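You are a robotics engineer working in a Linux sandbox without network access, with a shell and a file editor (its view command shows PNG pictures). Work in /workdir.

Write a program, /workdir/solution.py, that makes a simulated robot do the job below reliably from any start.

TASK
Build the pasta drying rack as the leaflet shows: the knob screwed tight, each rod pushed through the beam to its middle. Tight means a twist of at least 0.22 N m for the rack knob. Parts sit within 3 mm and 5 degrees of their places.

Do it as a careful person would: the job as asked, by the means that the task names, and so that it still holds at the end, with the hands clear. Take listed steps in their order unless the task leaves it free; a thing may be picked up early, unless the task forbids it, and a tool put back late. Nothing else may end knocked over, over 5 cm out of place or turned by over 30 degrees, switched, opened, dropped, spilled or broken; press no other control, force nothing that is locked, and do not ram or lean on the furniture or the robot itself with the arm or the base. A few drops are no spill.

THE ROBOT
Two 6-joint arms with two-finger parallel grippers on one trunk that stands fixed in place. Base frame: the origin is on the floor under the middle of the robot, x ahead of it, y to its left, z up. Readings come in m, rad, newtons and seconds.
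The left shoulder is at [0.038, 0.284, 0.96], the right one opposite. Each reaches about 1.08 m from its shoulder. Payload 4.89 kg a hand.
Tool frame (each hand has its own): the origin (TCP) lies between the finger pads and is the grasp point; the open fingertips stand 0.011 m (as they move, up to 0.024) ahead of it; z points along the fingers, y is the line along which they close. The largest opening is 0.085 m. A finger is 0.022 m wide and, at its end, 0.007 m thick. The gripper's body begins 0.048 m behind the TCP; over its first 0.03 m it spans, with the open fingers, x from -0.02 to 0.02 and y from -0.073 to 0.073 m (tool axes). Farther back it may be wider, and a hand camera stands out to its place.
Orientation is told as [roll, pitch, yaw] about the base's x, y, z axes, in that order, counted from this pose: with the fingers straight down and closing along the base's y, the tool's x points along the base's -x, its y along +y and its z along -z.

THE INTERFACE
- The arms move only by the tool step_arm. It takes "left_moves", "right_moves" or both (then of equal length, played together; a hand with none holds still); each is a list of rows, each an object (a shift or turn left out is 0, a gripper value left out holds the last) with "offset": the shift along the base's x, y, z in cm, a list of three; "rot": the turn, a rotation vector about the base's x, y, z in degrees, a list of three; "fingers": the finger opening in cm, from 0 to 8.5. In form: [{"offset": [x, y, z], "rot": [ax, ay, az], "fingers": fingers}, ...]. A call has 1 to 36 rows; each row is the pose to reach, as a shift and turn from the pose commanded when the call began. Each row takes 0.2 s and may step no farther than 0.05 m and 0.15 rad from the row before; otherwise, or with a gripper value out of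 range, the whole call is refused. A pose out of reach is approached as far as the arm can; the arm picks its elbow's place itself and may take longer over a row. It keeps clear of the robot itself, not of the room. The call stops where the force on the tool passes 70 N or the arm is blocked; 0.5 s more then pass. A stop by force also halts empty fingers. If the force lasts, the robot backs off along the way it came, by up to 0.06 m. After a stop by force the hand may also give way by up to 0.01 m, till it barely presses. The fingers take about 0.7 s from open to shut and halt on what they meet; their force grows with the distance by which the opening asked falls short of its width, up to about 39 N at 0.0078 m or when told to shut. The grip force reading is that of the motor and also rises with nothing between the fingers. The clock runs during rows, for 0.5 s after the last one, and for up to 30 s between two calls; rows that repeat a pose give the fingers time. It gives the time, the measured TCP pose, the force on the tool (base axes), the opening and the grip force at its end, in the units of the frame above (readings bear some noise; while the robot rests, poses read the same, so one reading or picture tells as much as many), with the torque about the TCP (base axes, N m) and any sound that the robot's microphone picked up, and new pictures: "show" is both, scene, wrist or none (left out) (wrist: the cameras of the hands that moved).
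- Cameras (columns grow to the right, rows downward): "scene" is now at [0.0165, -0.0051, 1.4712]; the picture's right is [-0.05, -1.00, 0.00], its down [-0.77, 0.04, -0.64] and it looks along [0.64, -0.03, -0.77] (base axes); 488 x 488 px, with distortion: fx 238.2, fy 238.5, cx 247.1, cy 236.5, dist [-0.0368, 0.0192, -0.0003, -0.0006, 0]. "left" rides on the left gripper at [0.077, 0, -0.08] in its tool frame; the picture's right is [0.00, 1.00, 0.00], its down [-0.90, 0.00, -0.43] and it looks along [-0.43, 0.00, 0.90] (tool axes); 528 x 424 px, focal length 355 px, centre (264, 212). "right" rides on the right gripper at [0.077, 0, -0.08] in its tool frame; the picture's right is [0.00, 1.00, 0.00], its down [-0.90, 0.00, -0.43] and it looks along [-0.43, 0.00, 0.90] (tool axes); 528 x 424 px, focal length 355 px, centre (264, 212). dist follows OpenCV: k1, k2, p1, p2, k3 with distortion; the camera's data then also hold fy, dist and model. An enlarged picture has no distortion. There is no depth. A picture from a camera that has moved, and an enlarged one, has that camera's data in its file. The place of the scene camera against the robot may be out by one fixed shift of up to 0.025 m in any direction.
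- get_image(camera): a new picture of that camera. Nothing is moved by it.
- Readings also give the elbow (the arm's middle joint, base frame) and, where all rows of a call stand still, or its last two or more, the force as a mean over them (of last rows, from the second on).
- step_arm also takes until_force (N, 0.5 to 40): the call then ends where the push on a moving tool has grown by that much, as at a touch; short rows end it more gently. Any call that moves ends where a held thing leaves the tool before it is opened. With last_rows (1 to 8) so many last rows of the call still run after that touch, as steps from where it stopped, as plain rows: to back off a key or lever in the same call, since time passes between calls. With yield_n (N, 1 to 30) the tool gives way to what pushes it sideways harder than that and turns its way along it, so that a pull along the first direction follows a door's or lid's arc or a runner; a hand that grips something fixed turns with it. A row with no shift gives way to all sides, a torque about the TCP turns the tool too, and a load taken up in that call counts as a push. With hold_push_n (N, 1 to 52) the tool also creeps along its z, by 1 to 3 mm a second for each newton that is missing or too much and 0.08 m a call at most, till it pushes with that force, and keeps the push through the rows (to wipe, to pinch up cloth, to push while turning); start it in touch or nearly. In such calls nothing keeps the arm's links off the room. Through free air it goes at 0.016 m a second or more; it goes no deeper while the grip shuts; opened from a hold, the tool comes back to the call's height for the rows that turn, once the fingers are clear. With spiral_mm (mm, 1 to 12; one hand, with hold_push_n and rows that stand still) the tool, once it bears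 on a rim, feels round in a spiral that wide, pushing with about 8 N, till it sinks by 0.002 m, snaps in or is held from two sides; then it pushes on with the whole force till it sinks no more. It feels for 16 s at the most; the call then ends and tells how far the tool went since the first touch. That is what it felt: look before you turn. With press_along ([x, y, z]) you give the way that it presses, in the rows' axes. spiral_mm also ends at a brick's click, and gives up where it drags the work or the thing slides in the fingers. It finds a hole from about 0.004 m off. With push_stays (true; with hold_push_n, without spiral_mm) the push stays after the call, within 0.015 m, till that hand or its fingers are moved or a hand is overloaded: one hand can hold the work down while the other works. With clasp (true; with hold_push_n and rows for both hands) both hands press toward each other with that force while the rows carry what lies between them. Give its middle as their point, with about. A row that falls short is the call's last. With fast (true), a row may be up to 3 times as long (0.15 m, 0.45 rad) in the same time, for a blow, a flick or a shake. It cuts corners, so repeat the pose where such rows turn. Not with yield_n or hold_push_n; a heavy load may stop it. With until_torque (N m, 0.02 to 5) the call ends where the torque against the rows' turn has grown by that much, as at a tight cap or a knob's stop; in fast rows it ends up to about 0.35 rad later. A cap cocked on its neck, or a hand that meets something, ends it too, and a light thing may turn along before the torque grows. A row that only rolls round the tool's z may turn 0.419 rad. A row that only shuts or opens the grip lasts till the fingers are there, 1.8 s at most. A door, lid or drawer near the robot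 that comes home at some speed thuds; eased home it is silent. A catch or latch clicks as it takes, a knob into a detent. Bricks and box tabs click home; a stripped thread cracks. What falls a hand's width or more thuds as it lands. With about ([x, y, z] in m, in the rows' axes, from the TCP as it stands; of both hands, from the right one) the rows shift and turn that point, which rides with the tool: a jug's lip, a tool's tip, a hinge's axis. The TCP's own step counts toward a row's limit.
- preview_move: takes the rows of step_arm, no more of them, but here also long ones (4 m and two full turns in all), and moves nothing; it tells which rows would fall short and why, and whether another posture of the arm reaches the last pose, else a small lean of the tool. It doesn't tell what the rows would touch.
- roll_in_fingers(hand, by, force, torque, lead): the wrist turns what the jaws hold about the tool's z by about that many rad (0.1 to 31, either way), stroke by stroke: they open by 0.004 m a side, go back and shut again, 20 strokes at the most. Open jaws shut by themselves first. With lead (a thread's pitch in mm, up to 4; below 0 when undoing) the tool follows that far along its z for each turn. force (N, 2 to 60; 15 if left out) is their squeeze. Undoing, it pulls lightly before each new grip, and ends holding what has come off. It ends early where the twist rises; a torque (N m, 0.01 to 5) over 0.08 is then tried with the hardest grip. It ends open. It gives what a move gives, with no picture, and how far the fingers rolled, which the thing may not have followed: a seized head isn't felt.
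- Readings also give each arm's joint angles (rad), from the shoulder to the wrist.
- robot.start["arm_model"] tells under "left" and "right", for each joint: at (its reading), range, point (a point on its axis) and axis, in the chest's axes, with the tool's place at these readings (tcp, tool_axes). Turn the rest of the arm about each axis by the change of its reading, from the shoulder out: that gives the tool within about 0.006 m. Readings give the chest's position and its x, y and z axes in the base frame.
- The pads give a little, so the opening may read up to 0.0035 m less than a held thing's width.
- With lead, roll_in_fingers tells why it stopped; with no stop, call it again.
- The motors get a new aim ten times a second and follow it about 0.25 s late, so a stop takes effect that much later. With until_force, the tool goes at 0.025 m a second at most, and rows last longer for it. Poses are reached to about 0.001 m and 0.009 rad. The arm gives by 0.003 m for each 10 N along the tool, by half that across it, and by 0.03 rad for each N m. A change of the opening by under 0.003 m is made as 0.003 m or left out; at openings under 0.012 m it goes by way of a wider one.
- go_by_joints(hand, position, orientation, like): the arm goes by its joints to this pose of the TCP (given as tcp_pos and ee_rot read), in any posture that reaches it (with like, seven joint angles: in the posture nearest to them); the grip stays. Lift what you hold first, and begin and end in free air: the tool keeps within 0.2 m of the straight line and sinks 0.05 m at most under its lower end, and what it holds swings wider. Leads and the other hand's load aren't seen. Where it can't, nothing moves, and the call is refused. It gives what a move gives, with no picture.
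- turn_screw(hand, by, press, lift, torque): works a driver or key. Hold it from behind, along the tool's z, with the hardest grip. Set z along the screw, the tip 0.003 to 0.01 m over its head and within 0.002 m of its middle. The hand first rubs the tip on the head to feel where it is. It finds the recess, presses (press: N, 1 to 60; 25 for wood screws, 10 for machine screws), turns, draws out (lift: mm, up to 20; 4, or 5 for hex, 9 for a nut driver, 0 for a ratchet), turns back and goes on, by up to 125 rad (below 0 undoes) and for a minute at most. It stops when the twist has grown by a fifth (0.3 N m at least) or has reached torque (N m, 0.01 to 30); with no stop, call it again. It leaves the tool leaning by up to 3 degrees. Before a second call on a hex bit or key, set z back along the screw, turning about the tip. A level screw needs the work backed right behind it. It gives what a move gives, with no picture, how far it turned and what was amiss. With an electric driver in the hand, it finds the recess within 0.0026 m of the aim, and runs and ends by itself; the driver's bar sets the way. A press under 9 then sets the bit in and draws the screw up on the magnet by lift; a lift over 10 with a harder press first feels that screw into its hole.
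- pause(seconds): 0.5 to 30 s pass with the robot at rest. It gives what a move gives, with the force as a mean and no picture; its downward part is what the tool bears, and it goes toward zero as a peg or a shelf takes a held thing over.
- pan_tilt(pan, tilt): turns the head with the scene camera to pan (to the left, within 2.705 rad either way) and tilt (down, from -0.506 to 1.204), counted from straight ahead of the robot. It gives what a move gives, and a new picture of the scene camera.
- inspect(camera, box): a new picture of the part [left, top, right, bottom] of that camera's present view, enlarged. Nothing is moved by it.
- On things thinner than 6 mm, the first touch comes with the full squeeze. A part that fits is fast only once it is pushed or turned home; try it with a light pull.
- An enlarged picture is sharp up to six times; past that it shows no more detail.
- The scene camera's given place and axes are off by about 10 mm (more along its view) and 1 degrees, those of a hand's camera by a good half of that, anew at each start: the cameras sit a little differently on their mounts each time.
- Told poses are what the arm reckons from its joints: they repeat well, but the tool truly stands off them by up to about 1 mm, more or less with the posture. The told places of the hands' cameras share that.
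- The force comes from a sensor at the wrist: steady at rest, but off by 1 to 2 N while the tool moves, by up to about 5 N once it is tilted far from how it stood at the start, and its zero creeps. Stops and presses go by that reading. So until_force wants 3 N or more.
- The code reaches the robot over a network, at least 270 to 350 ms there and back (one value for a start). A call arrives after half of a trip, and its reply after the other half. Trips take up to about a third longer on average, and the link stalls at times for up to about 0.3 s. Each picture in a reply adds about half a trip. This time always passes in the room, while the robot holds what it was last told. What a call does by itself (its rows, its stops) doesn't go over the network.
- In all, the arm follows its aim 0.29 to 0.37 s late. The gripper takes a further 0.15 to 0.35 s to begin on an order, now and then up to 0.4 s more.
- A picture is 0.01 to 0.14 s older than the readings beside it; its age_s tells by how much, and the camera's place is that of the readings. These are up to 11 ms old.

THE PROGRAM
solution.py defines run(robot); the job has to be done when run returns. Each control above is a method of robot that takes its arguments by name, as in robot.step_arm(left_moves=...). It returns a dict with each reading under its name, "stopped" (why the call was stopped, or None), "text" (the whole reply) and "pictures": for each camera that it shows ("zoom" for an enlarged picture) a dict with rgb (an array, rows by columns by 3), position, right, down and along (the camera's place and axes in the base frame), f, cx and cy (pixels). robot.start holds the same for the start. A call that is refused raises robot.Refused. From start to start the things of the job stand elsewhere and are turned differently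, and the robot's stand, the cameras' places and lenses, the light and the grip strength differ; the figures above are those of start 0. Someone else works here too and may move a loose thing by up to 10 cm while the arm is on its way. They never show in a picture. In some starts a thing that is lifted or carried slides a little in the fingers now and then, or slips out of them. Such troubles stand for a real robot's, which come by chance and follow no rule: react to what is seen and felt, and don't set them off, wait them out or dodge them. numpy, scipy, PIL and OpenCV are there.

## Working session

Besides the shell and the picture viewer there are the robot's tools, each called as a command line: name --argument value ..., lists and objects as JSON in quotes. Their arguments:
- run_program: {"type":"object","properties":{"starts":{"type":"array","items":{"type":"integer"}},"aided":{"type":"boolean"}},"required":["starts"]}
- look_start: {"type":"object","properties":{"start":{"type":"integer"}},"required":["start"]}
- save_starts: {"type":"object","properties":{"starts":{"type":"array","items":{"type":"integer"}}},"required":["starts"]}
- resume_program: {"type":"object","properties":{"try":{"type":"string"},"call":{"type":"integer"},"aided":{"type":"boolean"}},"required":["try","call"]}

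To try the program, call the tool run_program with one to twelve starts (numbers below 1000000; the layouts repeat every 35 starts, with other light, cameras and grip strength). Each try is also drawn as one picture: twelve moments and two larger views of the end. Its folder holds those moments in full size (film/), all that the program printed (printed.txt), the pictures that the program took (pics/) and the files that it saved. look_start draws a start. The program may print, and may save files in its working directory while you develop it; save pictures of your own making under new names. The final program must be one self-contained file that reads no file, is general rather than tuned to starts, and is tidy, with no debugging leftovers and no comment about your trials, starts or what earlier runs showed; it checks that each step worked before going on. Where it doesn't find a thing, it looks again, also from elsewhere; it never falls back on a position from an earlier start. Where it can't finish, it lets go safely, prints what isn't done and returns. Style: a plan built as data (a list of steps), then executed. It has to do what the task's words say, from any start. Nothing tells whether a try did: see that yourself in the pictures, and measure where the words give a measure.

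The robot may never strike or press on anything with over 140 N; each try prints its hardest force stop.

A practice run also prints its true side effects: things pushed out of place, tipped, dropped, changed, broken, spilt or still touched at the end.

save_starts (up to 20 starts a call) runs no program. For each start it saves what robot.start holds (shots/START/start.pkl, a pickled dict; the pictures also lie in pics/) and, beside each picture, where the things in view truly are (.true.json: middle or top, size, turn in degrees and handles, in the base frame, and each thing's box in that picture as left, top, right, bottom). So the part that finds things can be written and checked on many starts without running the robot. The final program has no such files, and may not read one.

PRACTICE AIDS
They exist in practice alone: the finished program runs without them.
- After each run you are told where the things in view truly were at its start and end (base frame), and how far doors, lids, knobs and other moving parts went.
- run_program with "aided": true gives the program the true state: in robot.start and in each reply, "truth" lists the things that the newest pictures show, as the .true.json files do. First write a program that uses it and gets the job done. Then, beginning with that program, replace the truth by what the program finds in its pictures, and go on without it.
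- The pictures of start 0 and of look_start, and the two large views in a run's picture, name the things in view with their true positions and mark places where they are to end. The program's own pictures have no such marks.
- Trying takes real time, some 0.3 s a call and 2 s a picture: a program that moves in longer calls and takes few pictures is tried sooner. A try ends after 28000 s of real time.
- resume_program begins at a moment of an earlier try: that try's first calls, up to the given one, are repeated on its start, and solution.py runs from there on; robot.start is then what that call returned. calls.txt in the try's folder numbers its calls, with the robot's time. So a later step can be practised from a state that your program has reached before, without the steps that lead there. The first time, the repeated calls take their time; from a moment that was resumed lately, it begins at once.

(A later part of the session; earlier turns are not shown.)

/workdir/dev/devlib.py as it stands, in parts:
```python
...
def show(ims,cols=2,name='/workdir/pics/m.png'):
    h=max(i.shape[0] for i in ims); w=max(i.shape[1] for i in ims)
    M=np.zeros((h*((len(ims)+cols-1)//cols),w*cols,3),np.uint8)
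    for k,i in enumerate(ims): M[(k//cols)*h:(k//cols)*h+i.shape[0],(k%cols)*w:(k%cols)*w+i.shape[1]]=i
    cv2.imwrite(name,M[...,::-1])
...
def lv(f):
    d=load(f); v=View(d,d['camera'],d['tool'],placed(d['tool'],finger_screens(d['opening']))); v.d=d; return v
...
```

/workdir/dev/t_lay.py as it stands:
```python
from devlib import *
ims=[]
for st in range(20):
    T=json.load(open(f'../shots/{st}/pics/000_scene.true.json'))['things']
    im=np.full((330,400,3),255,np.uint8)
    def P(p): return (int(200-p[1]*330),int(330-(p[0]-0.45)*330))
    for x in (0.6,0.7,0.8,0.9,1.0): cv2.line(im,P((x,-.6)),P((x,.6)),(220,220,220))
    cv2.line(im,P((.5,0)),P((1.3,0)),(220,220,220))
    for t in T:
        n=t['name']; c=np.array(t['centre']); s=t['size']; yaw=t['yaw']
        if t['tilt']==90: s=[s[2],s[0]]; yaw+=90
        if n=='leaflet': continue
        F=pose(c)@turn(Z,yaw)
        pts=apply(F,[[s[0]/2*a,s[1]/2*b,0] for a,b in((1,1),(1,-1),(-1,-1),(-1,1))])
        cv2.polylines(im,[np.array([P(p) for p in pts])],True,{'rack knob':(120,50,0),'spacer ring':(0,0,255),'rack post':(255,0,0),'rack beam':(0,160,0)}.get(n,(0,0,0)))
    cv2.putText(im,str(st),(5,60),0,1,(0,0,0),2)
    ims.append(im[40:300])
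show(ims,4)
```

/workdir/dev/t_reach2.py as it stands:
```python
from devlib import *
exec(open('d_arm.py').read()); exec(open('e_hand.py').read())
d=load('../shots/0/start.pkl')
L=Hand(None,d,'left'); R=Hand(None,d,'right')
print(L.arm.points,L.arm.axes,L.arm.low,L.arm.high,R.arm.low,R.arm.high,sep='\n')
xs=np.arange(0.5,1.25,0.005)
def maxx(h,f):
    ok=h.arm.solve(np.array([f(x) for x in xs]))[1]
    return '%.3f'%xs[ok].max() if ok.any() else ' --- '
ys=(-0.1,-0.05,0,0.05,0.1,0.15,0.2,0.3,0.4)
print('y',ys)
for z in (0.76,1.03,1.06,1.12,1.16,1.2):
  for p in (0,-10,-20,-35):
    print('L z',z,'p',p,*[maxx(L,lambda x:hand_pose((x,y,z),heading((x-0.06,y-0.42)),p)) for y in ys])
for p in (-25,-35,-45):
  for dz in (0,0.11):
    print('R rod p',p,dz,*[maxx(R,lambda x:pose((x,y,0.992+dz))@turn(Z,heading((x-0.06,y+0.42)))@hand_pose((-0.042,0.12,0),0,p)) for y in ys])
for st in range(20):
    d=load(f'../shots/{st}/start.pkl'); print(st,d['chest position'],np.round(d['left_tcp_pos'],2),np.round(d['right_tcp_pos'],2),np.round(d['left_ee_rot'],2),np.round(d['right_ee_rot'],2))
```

View /workdir/start0/pics/000_scene.png

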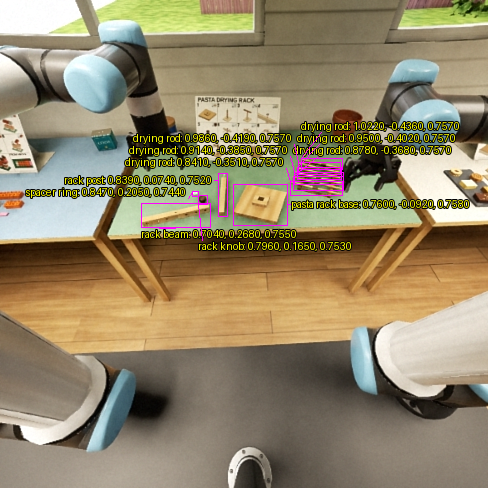

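```bash
cd /workdir/dev; python t_lay.py; cp ../pics/m.png ../pics/lay.png; python - <<'E'
from devlib import *
ims=[]
for st in (3,12):
    vs=[lv(f) for f in sorted(glob.glob(f'../runs/01[67]_start{st}/v*.pkl'))]
    ims+=[vs[k].rgb.astype(np.uint8) for k in (2,3,0)]
show(ims,3)
E
python t_reach2.py | tail -20
```

```text
0 [0.0001, 0.0, 0.96] [0.56 0.2  1.09] [ 0.51 -0.35  1.03] [0. 0. 0.] [-0.  0.  0.]
1 [0.0, -0.0001, 0.96] [0.56 0.07 1.02] [ 0.63 -0.48  1.05] [ 0.  0. -0.] [ 0.  0. -0.]
2 [-0.0, -0.0, 0.9601] [0.61 0.16 1.08] [ 0.5  -0.4   1.03] [0. 0. 0.] [0. 0. 0.]
3 [0.0002, 0.0001, 0.9601] [0.54 0.16 1.07] [ 0.62 -0.38  1.04] [0. 0. 0.] [-0. -0. -0.]
4 [-0.0, -0.0, 0.9598] [0.55 0.12 1.07] [ 0.51 -0.36  1.09] [-0.  0.  0.] [-0.  0.  0.]
5 [-0.0001, -0.0002, 0.9599] [0.53 0.17 1.01] [ 0.53 -0.41  1.01] [0. 0. 0.] [ 0.  0. -0.]
6 [0.0001, 0.0001, 0.9599] [0.52 0.2  1.07] [ 0.55 -0.38  1.07] [ 0.  0. -0.] [-0.  0.  0.]
7 [-0.0002, 0.0, 0.9602] [0.6  0.08 1.02] [ 0.62 -0.37  1.  ] [0. 0. 0.] [0. 0. 0.]
8 [0.0001, 0.0001, 0.96] [0.53 0.18 1.03] [ 0.39 -0.65  1.  ] [0. 0. 0.] [-0. -0.  0.]
9 [0.0, -0.0001, 0.9601] [0.62 0.13 0.99] [ 0.55 -0.27  1.03] [0. 0. 0.] [0. 0. 0.]
10 [-0.0, -0.0, 0.9601] [0.57 0.23 0.99] [ 0.62 -0.29  1.05] [ 0. -0.  0.] [ 0.  0. -0.]
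11 [-0.0001, 0.0, 0.9598] [0.61 0.28 1.03] [ 0.59 -0.35  1.09] [ 0. -0. -0.] [0. 0. 0.]
12 [-0.0001, 0.0002, 0.9602] [0.58 0.14 1.04] [ 0.61 -0.41  1.06] [-0.  0.  0.] [-0.  0.  0.]
13 [0.0001, -0.0001, 0.9601] [0.54 0.16 1.01] [ 0.58 -0.28  1.02] [0. 0. 0.] [ 0.  0. -0.]
14 [-0.0, 0.0002, 0.96] [0.54 0.16 1.08] [ 0.58 -0.29  1.06] [-0.  0.  0.] [0. 0. 0.]
15 [-0.0, 0.0001, 0.9599] [0.68 0.21 1.03] [ 0.69 -0.4   1.05] [0. 0. 0.] [-0.  0.  0.]
16 [-0.0001, -0.0001, 0.96] [0.6  0.28 0.99] [ 0.58 -0.33  1.04] [-0.  0.  0.] [0. 0. 0.]
17 [0.0002, 0.0001, 0.96] [0.52 0.2  1.09] [ 0.62 -0.27  1.02] [0. 0. 0.] [ 0.  0. -0.]
18 [0.0, 0.0002, 0.96] [0.56 0.05 1.04] [ 0.57 -0.39  1.09] [ 0.  0. -0.] [-0.  0.  0.]
19 [0.0, -0.0, 0.9601] [0.61 0.17 1.06] [ 0.56 -0.34  1.  ] [0. 0. 0.] [0. 0. 0.]
```

View /workdir/pics/lay.png

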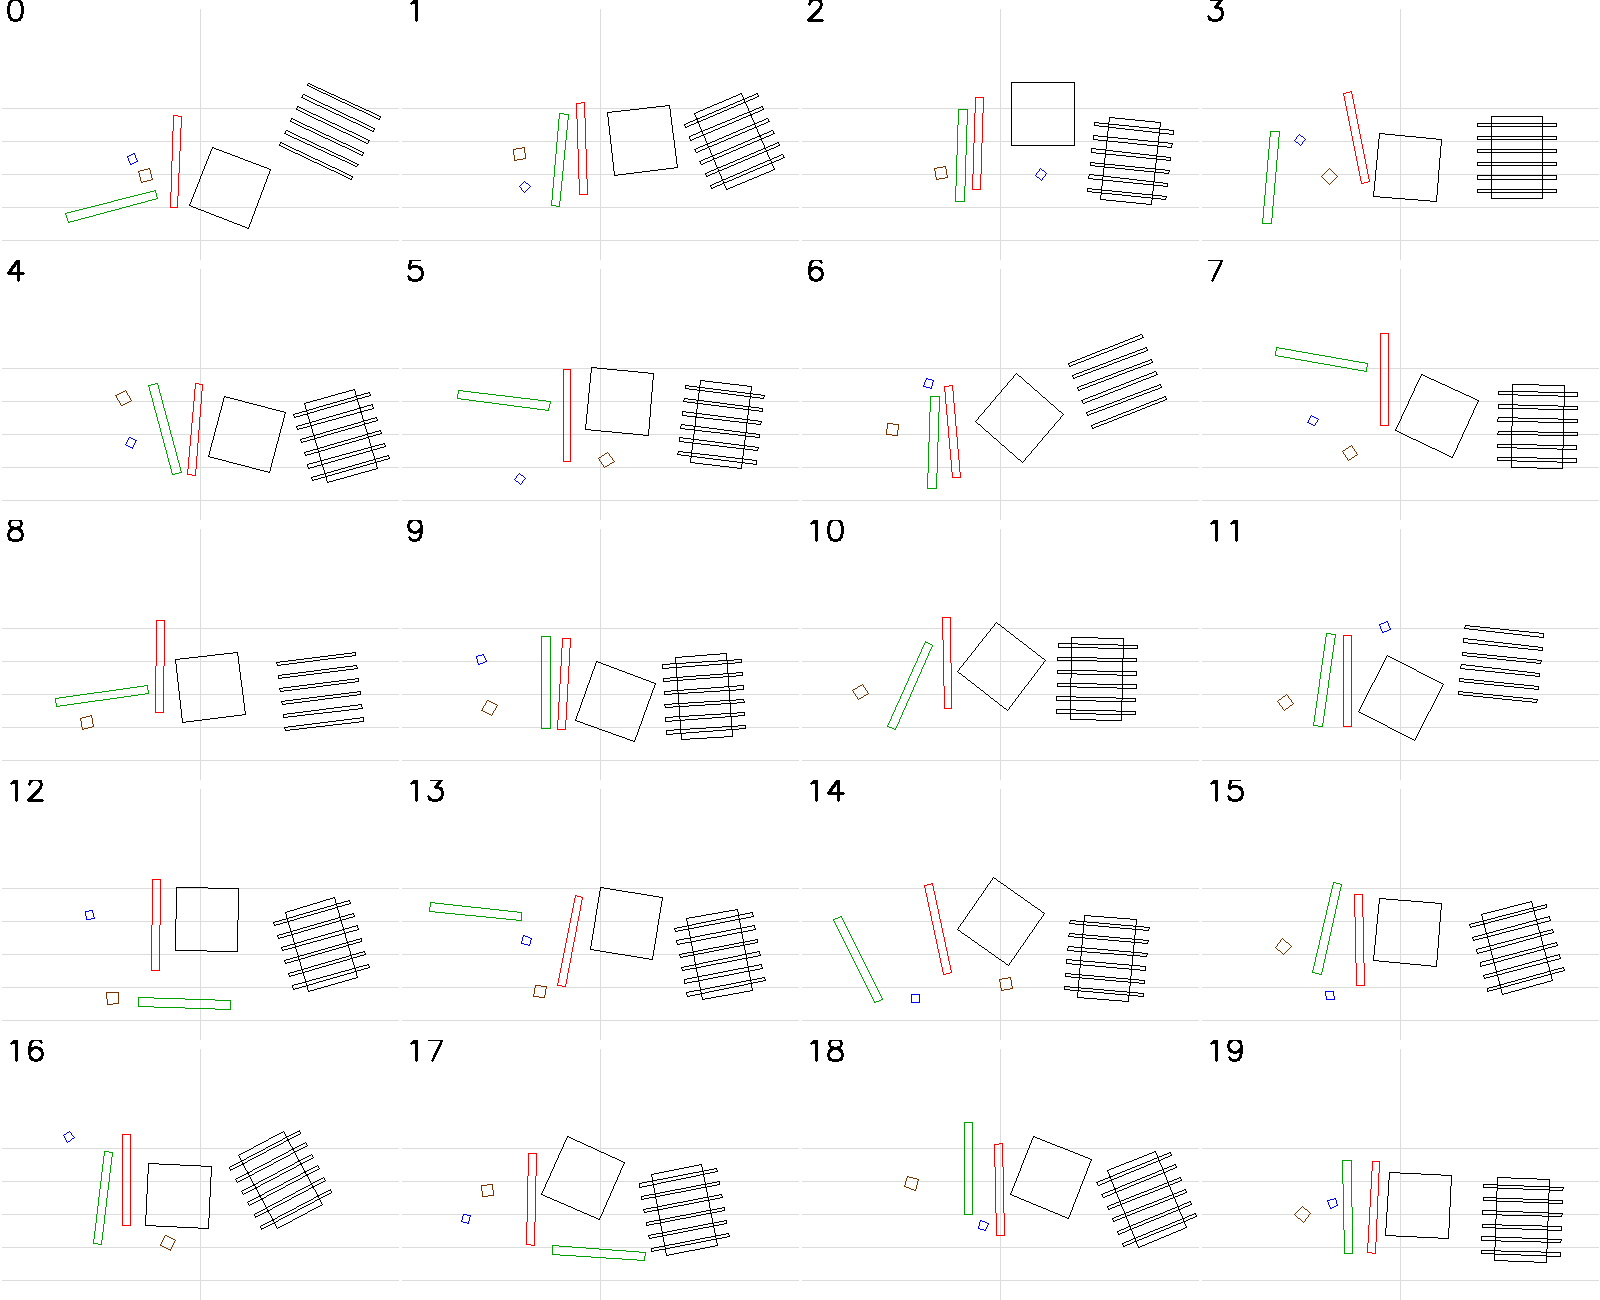

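View /workdir/pics/m.png

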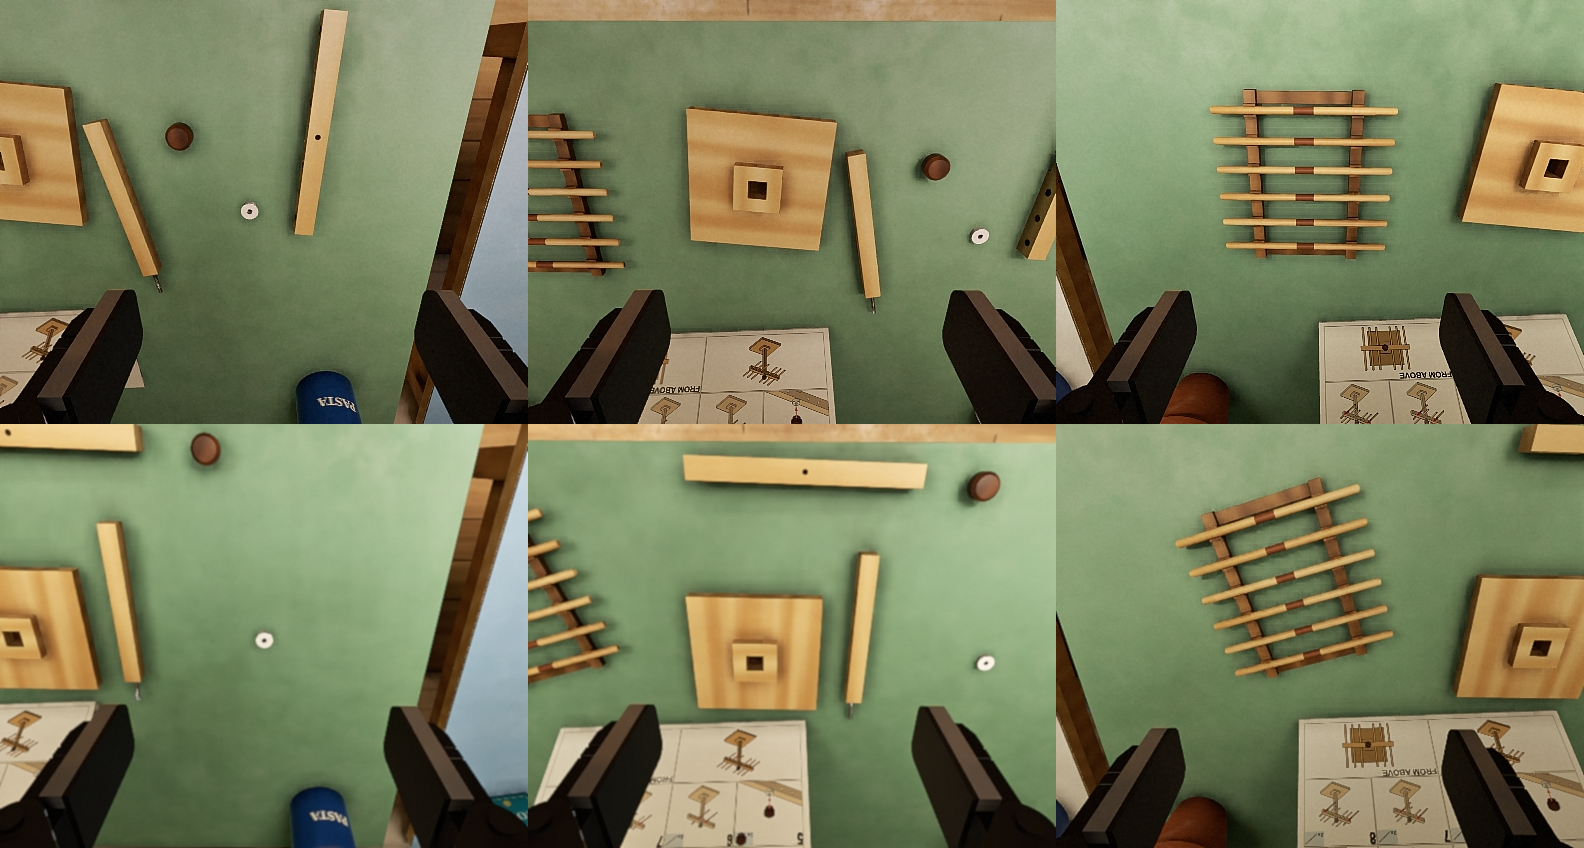

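```bash
cd /workdir/runs; grep -h -E "grasp miss|above|down|pressed|foot|put|tip|top mm" 00[89]_start0/log.txt 01[0-5]_start0/log.txt | cut -c1-150 | head -70; grep -h -A3 "roll_in" 01*_start0/log.txt | cut -c1-420 | head -20
```

```text
[23] grasp miss mm [0.48 0.01 0.35] deg [0.2  0.14 0.13] None
[30] put stopped in row 7 (left hand): the force on the tool changed by as much as was asked; the commanded pose now lies on the row's line, as far al
[36] grasp miss mm [-0.1  -0.44  0.74] deg [0.02 0.05 0.27] None
[43] put stopped in row 7 (left hand): the force on the tool changed by as much as was asked; the commanded pose now lies on the row's line, as far al
[23] grasp miss mm [-0.07  0.19  0.35] deg [0.2  0.05 0.12] None
[30] put stopped in row 7 (left hand): the force on the tool changed by as much as was asked; the commanded pose now lies on the row's line, as far al
[36] grasp miss mm [-0.02  0.29 -0.03] deg [ 0.01 -0.16  0.19] None
[43] put stopped in row 7 (left hand): the force on the tool changed by as much as was asked; the commanded pose now lies on the row's line, as far al
[49] grasp miss mm [ 0.02 -0.31 -0.4 ] deg [-0.08 -0.12 -0.  ] None
[57] foot in socket mm [-0.47  0.38 49.99] deg [-0.21  0.11 -0.21]
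[63] foot in socket mm [-0.26  0.41 38.6 ] deg [-0.26  0.1  -0.21]
[64] foot mm [ 0.6  -0.18  6.58] deg [ 0.02 -0.18 -0.09]
[65] foot in socket mm [ 0.51 -0.33  4.24] deg [-0.05  0.34 -0.05]
[66] foot mm [ 0.66 -0.24  6.11] deg [-0.03 -0.17 -0.17]
[67] foot mm [ 0.85 -0.25  6.14] deg [-0.03 -0.29 -0.17]
[68] foot in socket mm [ 0.73 -0.27  4.1 ] deg [-0.02  0.16 -0.02]
[75] grasp miss mm [-0.19 -0.11 -0.03] deg [-0.03  0.06  0.09] None
[75] grasp miss mm [-0.03  0.17  0.23] deg [ 0.14  0.08 -0.04] None
[84] top mm [739.09 -19.25 980.32] deg [ -0.13  -0.24 -50.48] vs base mm [ -0.8   -0.41 241.12] deg [ 0.05 -0.27 -0.7 ]
[86] above mm [-0.13 -0.34 49.93] deg [-0.09 -0.09  0.28]
[87] down mm [ 0.4  -0.04  1.23] deg [-0.09 -0.09  0.28]
[88] pressed mm [ 0.37 -0.05 -4.87] deg [ 0.02 -0.15  0.3 ]
[94] grasp miss mm [0.38 0.31 0.03] deg [0.12 0.18 0.06] None
[103] top mm [738.83 -18.92 981.69] deg [  0.19  -0.05 -50.15] vs base mm [ -1.22  -0.4  242.49] deg [ 0.25  0.03 -0.37]
[105] above mm [-0.24 -0.05 19.65] deg [0.09 0.15 0.03]
[106] down mm [-0.34 -0.46  0.35] deg [0.09 0.15 0.03]
[112] grasp miss mm [-0.01 -0.33  0.97] deg [ 0.15 -0.15  0.15] None
[121] top mm [739.04 -19.2  981.58] deg [  0.45   0.05 -50.15] vs base mm [ -0.87  -0.41 242.38] deg [ 0.43  0.22 -0.38]
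[123] above mm [-0.1  -0.67 11.92] deg [-0.3  -0.03 -0.11]
[124] down mm [-0.58 -0.57  6.92] deg [-0.3  -0.03 -0.11]
[126] truth rack knob {'centre': [0.74, -0.02, 1.03], 'yaw': -136.0, 'tilt': 0, 'foot_top_z': [1.017, 1.044]}
[126] truth pasta rack base {'centre': [0.74, -0.02, 0.758], 'yaw': -50.0, 'tilt': 0, 'foot_top_z': [0.74, 0.776]}
[126] truth rack beam {'centre': [0.739, -0.02, 0.99], 'yaw': 129.0, 'tilt': 0, 'foot_top_z': [0.975, 1.005]}
[128] truth rack knob {'centre': [0.74, -0.02, 1.028], 'yaw': 49.0, 'tilt': 0, 'foot_top_z': [1.014, 1.041]}
[128] truth pasta rack base {'centre': [0.74, -0.02, 0.758], 'yaw': -50.0, 'tilt': 0, 'foot_top_z': [0.74, 0.776]}
[128] truth rack beam {'centre': [0.74, -0.02, 0.99], 'yaw': 129.0, 'tilt': 0, 'foot_top_z': [0.975, 1.005]}
[130] truth rack knob {'centre': [0.741, -0.019, 1.027], 'yaw': 166.0, 'tilt': 0, 'foot_top_z': [1.014, 1.041]}
[130] truth pasta rack base {'centre': [0.741, -0.019, 0.758], 'yaw': -61.0, 'tilt': 0, 'foot_top_z': [0.74, 0.776]}
[130] truth rack beam {'centre': [0.741, -0.018, 0.99], 'yaw': 121.0, 'tilt': 0, 'foot_top_z': [0.975, 1.005]}
[142] truth rack knob {'centre': [0.74, -0.019, 1.027], 'yaw': 163.0, 'tilt': 0, 'foot_top_z': [1.014, 1.041]}
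[142] truth pasta rack base {'centre': [0.741, -0.019, 0.758], 'yaw': -61.0, 'tilt': 0, 'foot_top_z': [0.74, 0.776]}
[142] truth rack beam {'centre': [0.741, -0.019, 0.99], 'yaw': 119.0, 'tilt': 0, 'foot_top_z': [0.975, 1.005]}
[147] grasp miss mm [-0.61  0.52 -2.98] deg [-0.04  0.26  0.07] stopped in row 4 (right hand): the force on the tool changed by as much as was asked; 
[161] truth pasta rack base {'centre': [0.743, -0.013, 0.758], 'yaw': -63.0, 'tilt': 0, 'foot_top_z': [0.74, 0.776]}
[161] truth rack beam {'centre': [0.749, -0.012, 0.99], 'yaw': 117.0, 'tilt': 1, 'foot_top_z': [0.974, 1.006]}
[137] grasp miss mm [-0.16  0.25 -0.66] deg [-0.14  0.08  0.36] None
[149] tip mm [-16.    -0.64  -0.09] deg [-0.15  0.13 -0.22]
[151] tip mm [-11.07  -0.21   0.1 ] deg [-0.15  0.13 -0.22] [-0.43 -1.56  0.39]
[153] tip mm [-7.28 -0.49  0.19] deg [-0.15  0.13 -0.22] [-0.55 -1.58  0.06]
[154] truth pasta rack base {'centre': [0.741, -0.019, 0.758], 'yaw': -61.0, 'tilt': 0, 'foot_top_z': [0.74, 0.776]}
[154] truth rack beam {'centre': [0.741, -0.019, 0.99], 'yaw': 121.0, 'tilt': 0, 'foot_top_z': [0.975, 1.005]}
[156] tip mm [-2.8  -0.73 -0.26] deg [-0.11  0.13 -0.18] [-0.44 -1.68  0.25]
[158] tip mm [ 5.11 -0.56  0.02] deg [-0.11  0.13 -0.18] [-0.47 -1.6   0.21]
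[159] truth pasta rack base {'centre': [0.741, -0.019, 0.758], 'yaw': -61.0, 'tilt': 0, 'foot_top_z': [0.74, 0.776]}
[159] truth rack beam {'centre': [0.741, -0.018, 0.99], 'yaw': 121.0, 'tilt': 0, 'foot_top_z': [0.975, 1.005]}
[161] tip mm [19.58 -0.52 -0.13] deg [-0.12  0.16 -0.19] [-0.6  -1.49  0.35]
[163] tip mm [50.24 -0.09 -0.01] deg [-0.12  0.16 -0.19] [-0.47 -1.63  0.22]
[164] truth pasta rack base {'centre': [0.741, -0.019, 0.758], 'yaw': -61.0, 'tilt': 0, 'foot_top_z': [0.74, 0.776]}
[164] truth rack beam {'centre': [0.741, -0.018, 0.99], 'yaw': 121.0, 'tilt': 0, 'foot_top_z': [0.975, 1.005]}
[166] tip mm [80.31 -0.17  0.24] deg [-0.11  0.13 -0.2 ] [-0.37 -1.5   0.42]
[168] tip mm [99.47 -0.66 -0.21] deg [-0.11  0.13 -0.2 ] [-0.39 -1.36  0.29]
[170] tip mm [110.05  -0.11   0.06] deg [-0.11  0.13 -0.2 ] [-0.31 -1.4   0.58]
[172] tip mm [119.67  -0.97   0.14] deg [-0.11  0.13 -0.2 ] [-0.43 -1.75  0.11]
[173] truth pasta rack base {'centre': [0.741, -0.019, 0.758], 'yaw': -61.0, 'tilt': 0, 'foot_top_z': [0.74, 0.776]}
[173] truth rack beam {'centre': [0.741, -0.018, 0.99], 'yaw': 121.0, 'tilt': 0, 'foot_top_z': [0.975, 1.005]}
[177] truth rack knob {'centre': [0.741, -0.019, 1.027], 'yaw': 152.0, 'tilt': 0, 'foot_top_z': [1.014, 1.041]}
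[177] truth pasta rack base {'centre': [0.741, -0.019, 0.758], 'yaw': -62.0, 'tilt': 0, 'foot_top_z': [0.74, 0.776]}
[177] truth rack beam {'centre': [0.741, -0.018, 0.99], 'yaw': 117.0, 'tilt': 0, 'foot_top_z': [0.975, 1.005]}
[125]     roll_in_fingers {'hand': 'left', 'by': 25, 'lead': 1.0, 'torque': 0.3, 'force': 15} t 300.0 at [ 0.7395 -0.0206  1.0465] F [-0.5 -0.4 -0.8] M [ 0.05 -0.08  0.  ] o 0.0493 0.0  fingers rolled: 18.326 strokes: 7
[125] clock: 300.0
left_tcp_pos: [0.7395, -0.0206, 1.0465]
left_ee_rot: [-0.002, 0.012, -2.971]
--
[127]     roll_in_fingers {'hand': 'left', 'by': 25, 'lead': 1.0, 'torque': 0.3, 'force': 15} t 367.0 at [ 0.7395 -0.0194  1.0452] F [-0.2 -0.8  0.3] M [ 0.09 -0.04  0.02] o 0.0496 0.1  fingers rolled: 15.708 strokes: 6
[127] clock: 367.0
left_tcp_pos: [0.7395, -0.0194, 1.0452]
left_ee_rot: [0.003, 0.007, -2.967]
--
[129]     roll_in_fingers {'hand': 'left', 'by': 25, 'lead': 1.0, 'torque': 0.3, 'force': 15} t 404.5 at [ 0.7392 -0.0195  1.0461] F [-0.4 -0.4  0. ] M [ 0.06 -0.06  0.01] o 0.0504 0.0 the twist at the wrist rose to the torque asked for fingers rolled: 4.067 strokes: 4
[129] clock: 404.5
left_tcp_pos: [0.7392, -0.0195, 1.0461]
left_ee_rot: [0.008, -0.014, 0.279]
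```

```bash
cd /workdir/runs; grep -h "angle" 015_start0/log.txt | cut -c1-90 | tail -42; grep -h "fit " 00[89]_start0/log.txt 01[0-5]_start0/log.txt | awk '{print $3,$5,$6}' | tr '\n' ';' | cut -c1-2500
```

```text
[135] angle -0.1 Mz 0.01 F [-0.2 -0.2 14.3]
[136] angle -1.1 Mz -0.22 F [-0.4 -0.3 16.2]
[137] angle -2.5 Mz -0.23 F [-0.6  0.3 14.3]
[138] angle -4.2 Mz -0.26 F [-0.9  0.  15.9]
[139] angle -5.3 Mz -0.23 F [-1.1  0.  15.3]
[140] angle -7.0 Mz -0.22 F [-0.9  0.1 15.8]
[141] angle -8.7 Mz -0.2 F [-0.3 -0.4 15.8]
[142] angle -12.4 Mz -0.17 F [-0.3 -0.1 16.6]
[143] angle -16.6 Mz -0.14 F [-0.4  0.1 14.4]
[144] angle -20.9 Mz -0.13 F [ 0.   0.6 15.8]
[145] angle -24.9 Mz -0.08 F [-0.4 -0.5 14.4]
[146] angle -28.9 Mz -0.08 F [-0.2  0.  13.4]
[147] angle -36.0 Mz -0.08 F [-0.1 -0.5 14.1]
[148] angle -42.9 Mz -0.02 F [ 0.  -0.6 15.5]
[149] angle -49.8 Mz -0.05 F [ 0.3 -0.7 13.8]
[150] angle -44.2 Mz 0.0 F [-0.2 -0.6 15.6]
[151] angle -38.2 Mz 0.03 F [ 0.2 -0.6 15.7]
[152] angle -32.0 Mz 0.04 F [ 0.1 -0.5 14.5]
[153] angle -26.1 Mz 0.03 F [-0.6 -0.6 13.8]
[154] angle -24.1 Mz 0.01 F [-0.7 -0.5 15.7]
[155] angle -22.2 Mz 0.08 F [ 0.  -0.3 15.3]
[156] angle -20.5 Mz 0.11 F [-0.1 -0.3 16.4]
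[157] angle -18.4 Mz 0.13 F [-0.1 -0.3 15.8]
[158] angle -16.4 Mz 0.15 F [-0.3 -0.2 16.1]
[159] angle -14.6 Mz 0.16 F [-1.  -0.5 15.2]
[160] angle -12.6 Mz 0.16 F [-0.5 -0.4 13.6]
[161] angle -10.2 Mz 0.18 F [ 0.4 -0.5 14. ]
[162] angle -8.5 Mz 0.2 F [-0.8 -0.3 15.3]
[163] angle -6.4 Mz 0.23 F [ 0.   0.2 15. ]
[164] angle -4.6 Mz 0.22 F [-0.3 -0.1 14.7]
[165] angle -2.5 Mz 0.27 F [-0.6  0.  15.6]
[166] angle -0.5 Mz 0.26 F [-0.6  0.  15.1]
[167] angle 1.5 Mz 0.29 F [-0.6 -0.3 15.3]
[168] angle 3.4 Mz 0.27 F [-1.   0.4 14.1]
[169] angle 5.3 Mz 0.35 F [-0.5  0.1 14.1]
[170] angle 7.3 Mz 0.37 F [-1.1 -0.3 13.9]
[171] angle 8.7 Mz 0.4 F [-0.1  0.1  2.4]
[172] angle 10.1 Mz 0.37 F [-0.7 -0.3 -0.1]
[173] angle 11.6 Mz 0.4 F [-0.3 -0.3  2.9]
[174] angle 13.1 Mz 0.36 F [-0.4  0.1  0.2]
[175] angle 14.6 Mz 0.42 F [-0.5 -0.4  2.8]
f009_001_ 1.00 260;f009_002_ 1.00 1028;f018_003_ 1.00 260;f018_004_ 1.00 1032;f021_005_post 1.00 256;f025_006_post 1.00 107;f028_007_post 0.98 107;f034_008_base 1.00 234;f038_009_base 0.99 134;f041_010_base 0.93 134;f046_011_base 1.00 234;f021_001_post 1.00 242;f025_002_post 1.00 106;f028_003_post 1.00 106;f034_004_base 1.00 234;f038_005_base 0.98 135;f041_006_base 0.94 135;f047_007_post 1.00 184;f051_008_post 1.00 88;f055_009_post 1.00 88;f056_010_base 0.95 185;f057_001_post 1.00 87;f057_002_base 0.98 180;f063_003_post 1.00 86;f063_004_base 0.99 165;f065_005_post 0.65 88;f065_006_base 1.00 162;f068_007_post 0.64 88;f068_008_base 0.99 163;f071_009_base 0.97 190;f073_010_beam 1.00 169;f077_011_beam 1.00 89;f073_001_beam 1.00 180;f077_002_beam 1.00 101;f081_003_beam 1.00 101;f082_004_rack 0.92 293;f084_005_rack 0.90 274;f084_006_rack 0.77 562;f092_007_spacer 1.00 81;f096_008_spacer 0.82 76;f100_009_spacer 0.82 74;f101_010_rack 0.97 116;f103_011_rack 0.97 190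;f103_012_rack 0.92 303;f110_013_knob 1.00 100;f114_014_knob 0.98 85;f118_015_knob 0.93 85;f119_016_rack 0.73 157;f121_017_rack 0.94 211;f121_018_rack 0.84 367;f145_001_rod 0.96 259;f149_002_rod 0.99 203;f153_003_rod 0.90 201;f153_004_beam 0.99 342;f157_005_rod 0.92 124;f157_006_beam 0.56 41;f135_001_rod 0.98 198;f139_002_rod 0.98 178;f143_003_rod 0.94 178;f143_004_beam 0.99 383;f147_005_rod 0.95 263;f147_006_beam 1.00 29;
```

```bash
cd /workdir/runs; grep -h -E "^\[30\] put" 009_start0/log.txt | cut -c1-600; grep -h -A26 "^\[129\] clock" 01*_start0/log.txt | cut -c1-200 | tail -14; cat 015_start0/printed.txt | tail -5
```

```text
[30] put stopped in row 7 (left hand): the force on the tool changed by as much as was asked; the commanded pose now lies on the row's line, as far along as the tool got mm [-0.19 -0.03 -1.36] deg [-0.07 -0.15  0.  ]
right_mean force: [-0.39, 0.1, 0.07]
right_torque: [-0.01, -0.06, 0.01]
right_opening: 0.0851
right_grip_force: 0.1
right_joint angles: [-0.337, 0.017, 0.0, 1.925, 1.943, 1.573, -0.335]
right_elbow: [0.0689, -0.416, 1.385]
chest position: [0.0001, 0.0, 0.96]
chest axes: [[1.0, 0.0, 0.0], [0.0, 1.0, 0.0], [0.0, 0.0, 1.0]]
head pan, tilt: [-0.051, 0.874]
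fingers rolled: 4.067
strokes: 4
stopped: the twist at the wrist rose to the torque asked for
[129] tool mm [ 739.03  -20.7  1046.63] deg [-24.8  177.5    1.02]
[130] truth rack knob {'centre': [0.741, -0.019, 1.027], 'yaw': 166.0, 'tilt': 0, 'foot_top_z': [1.014, 1.041]}
```

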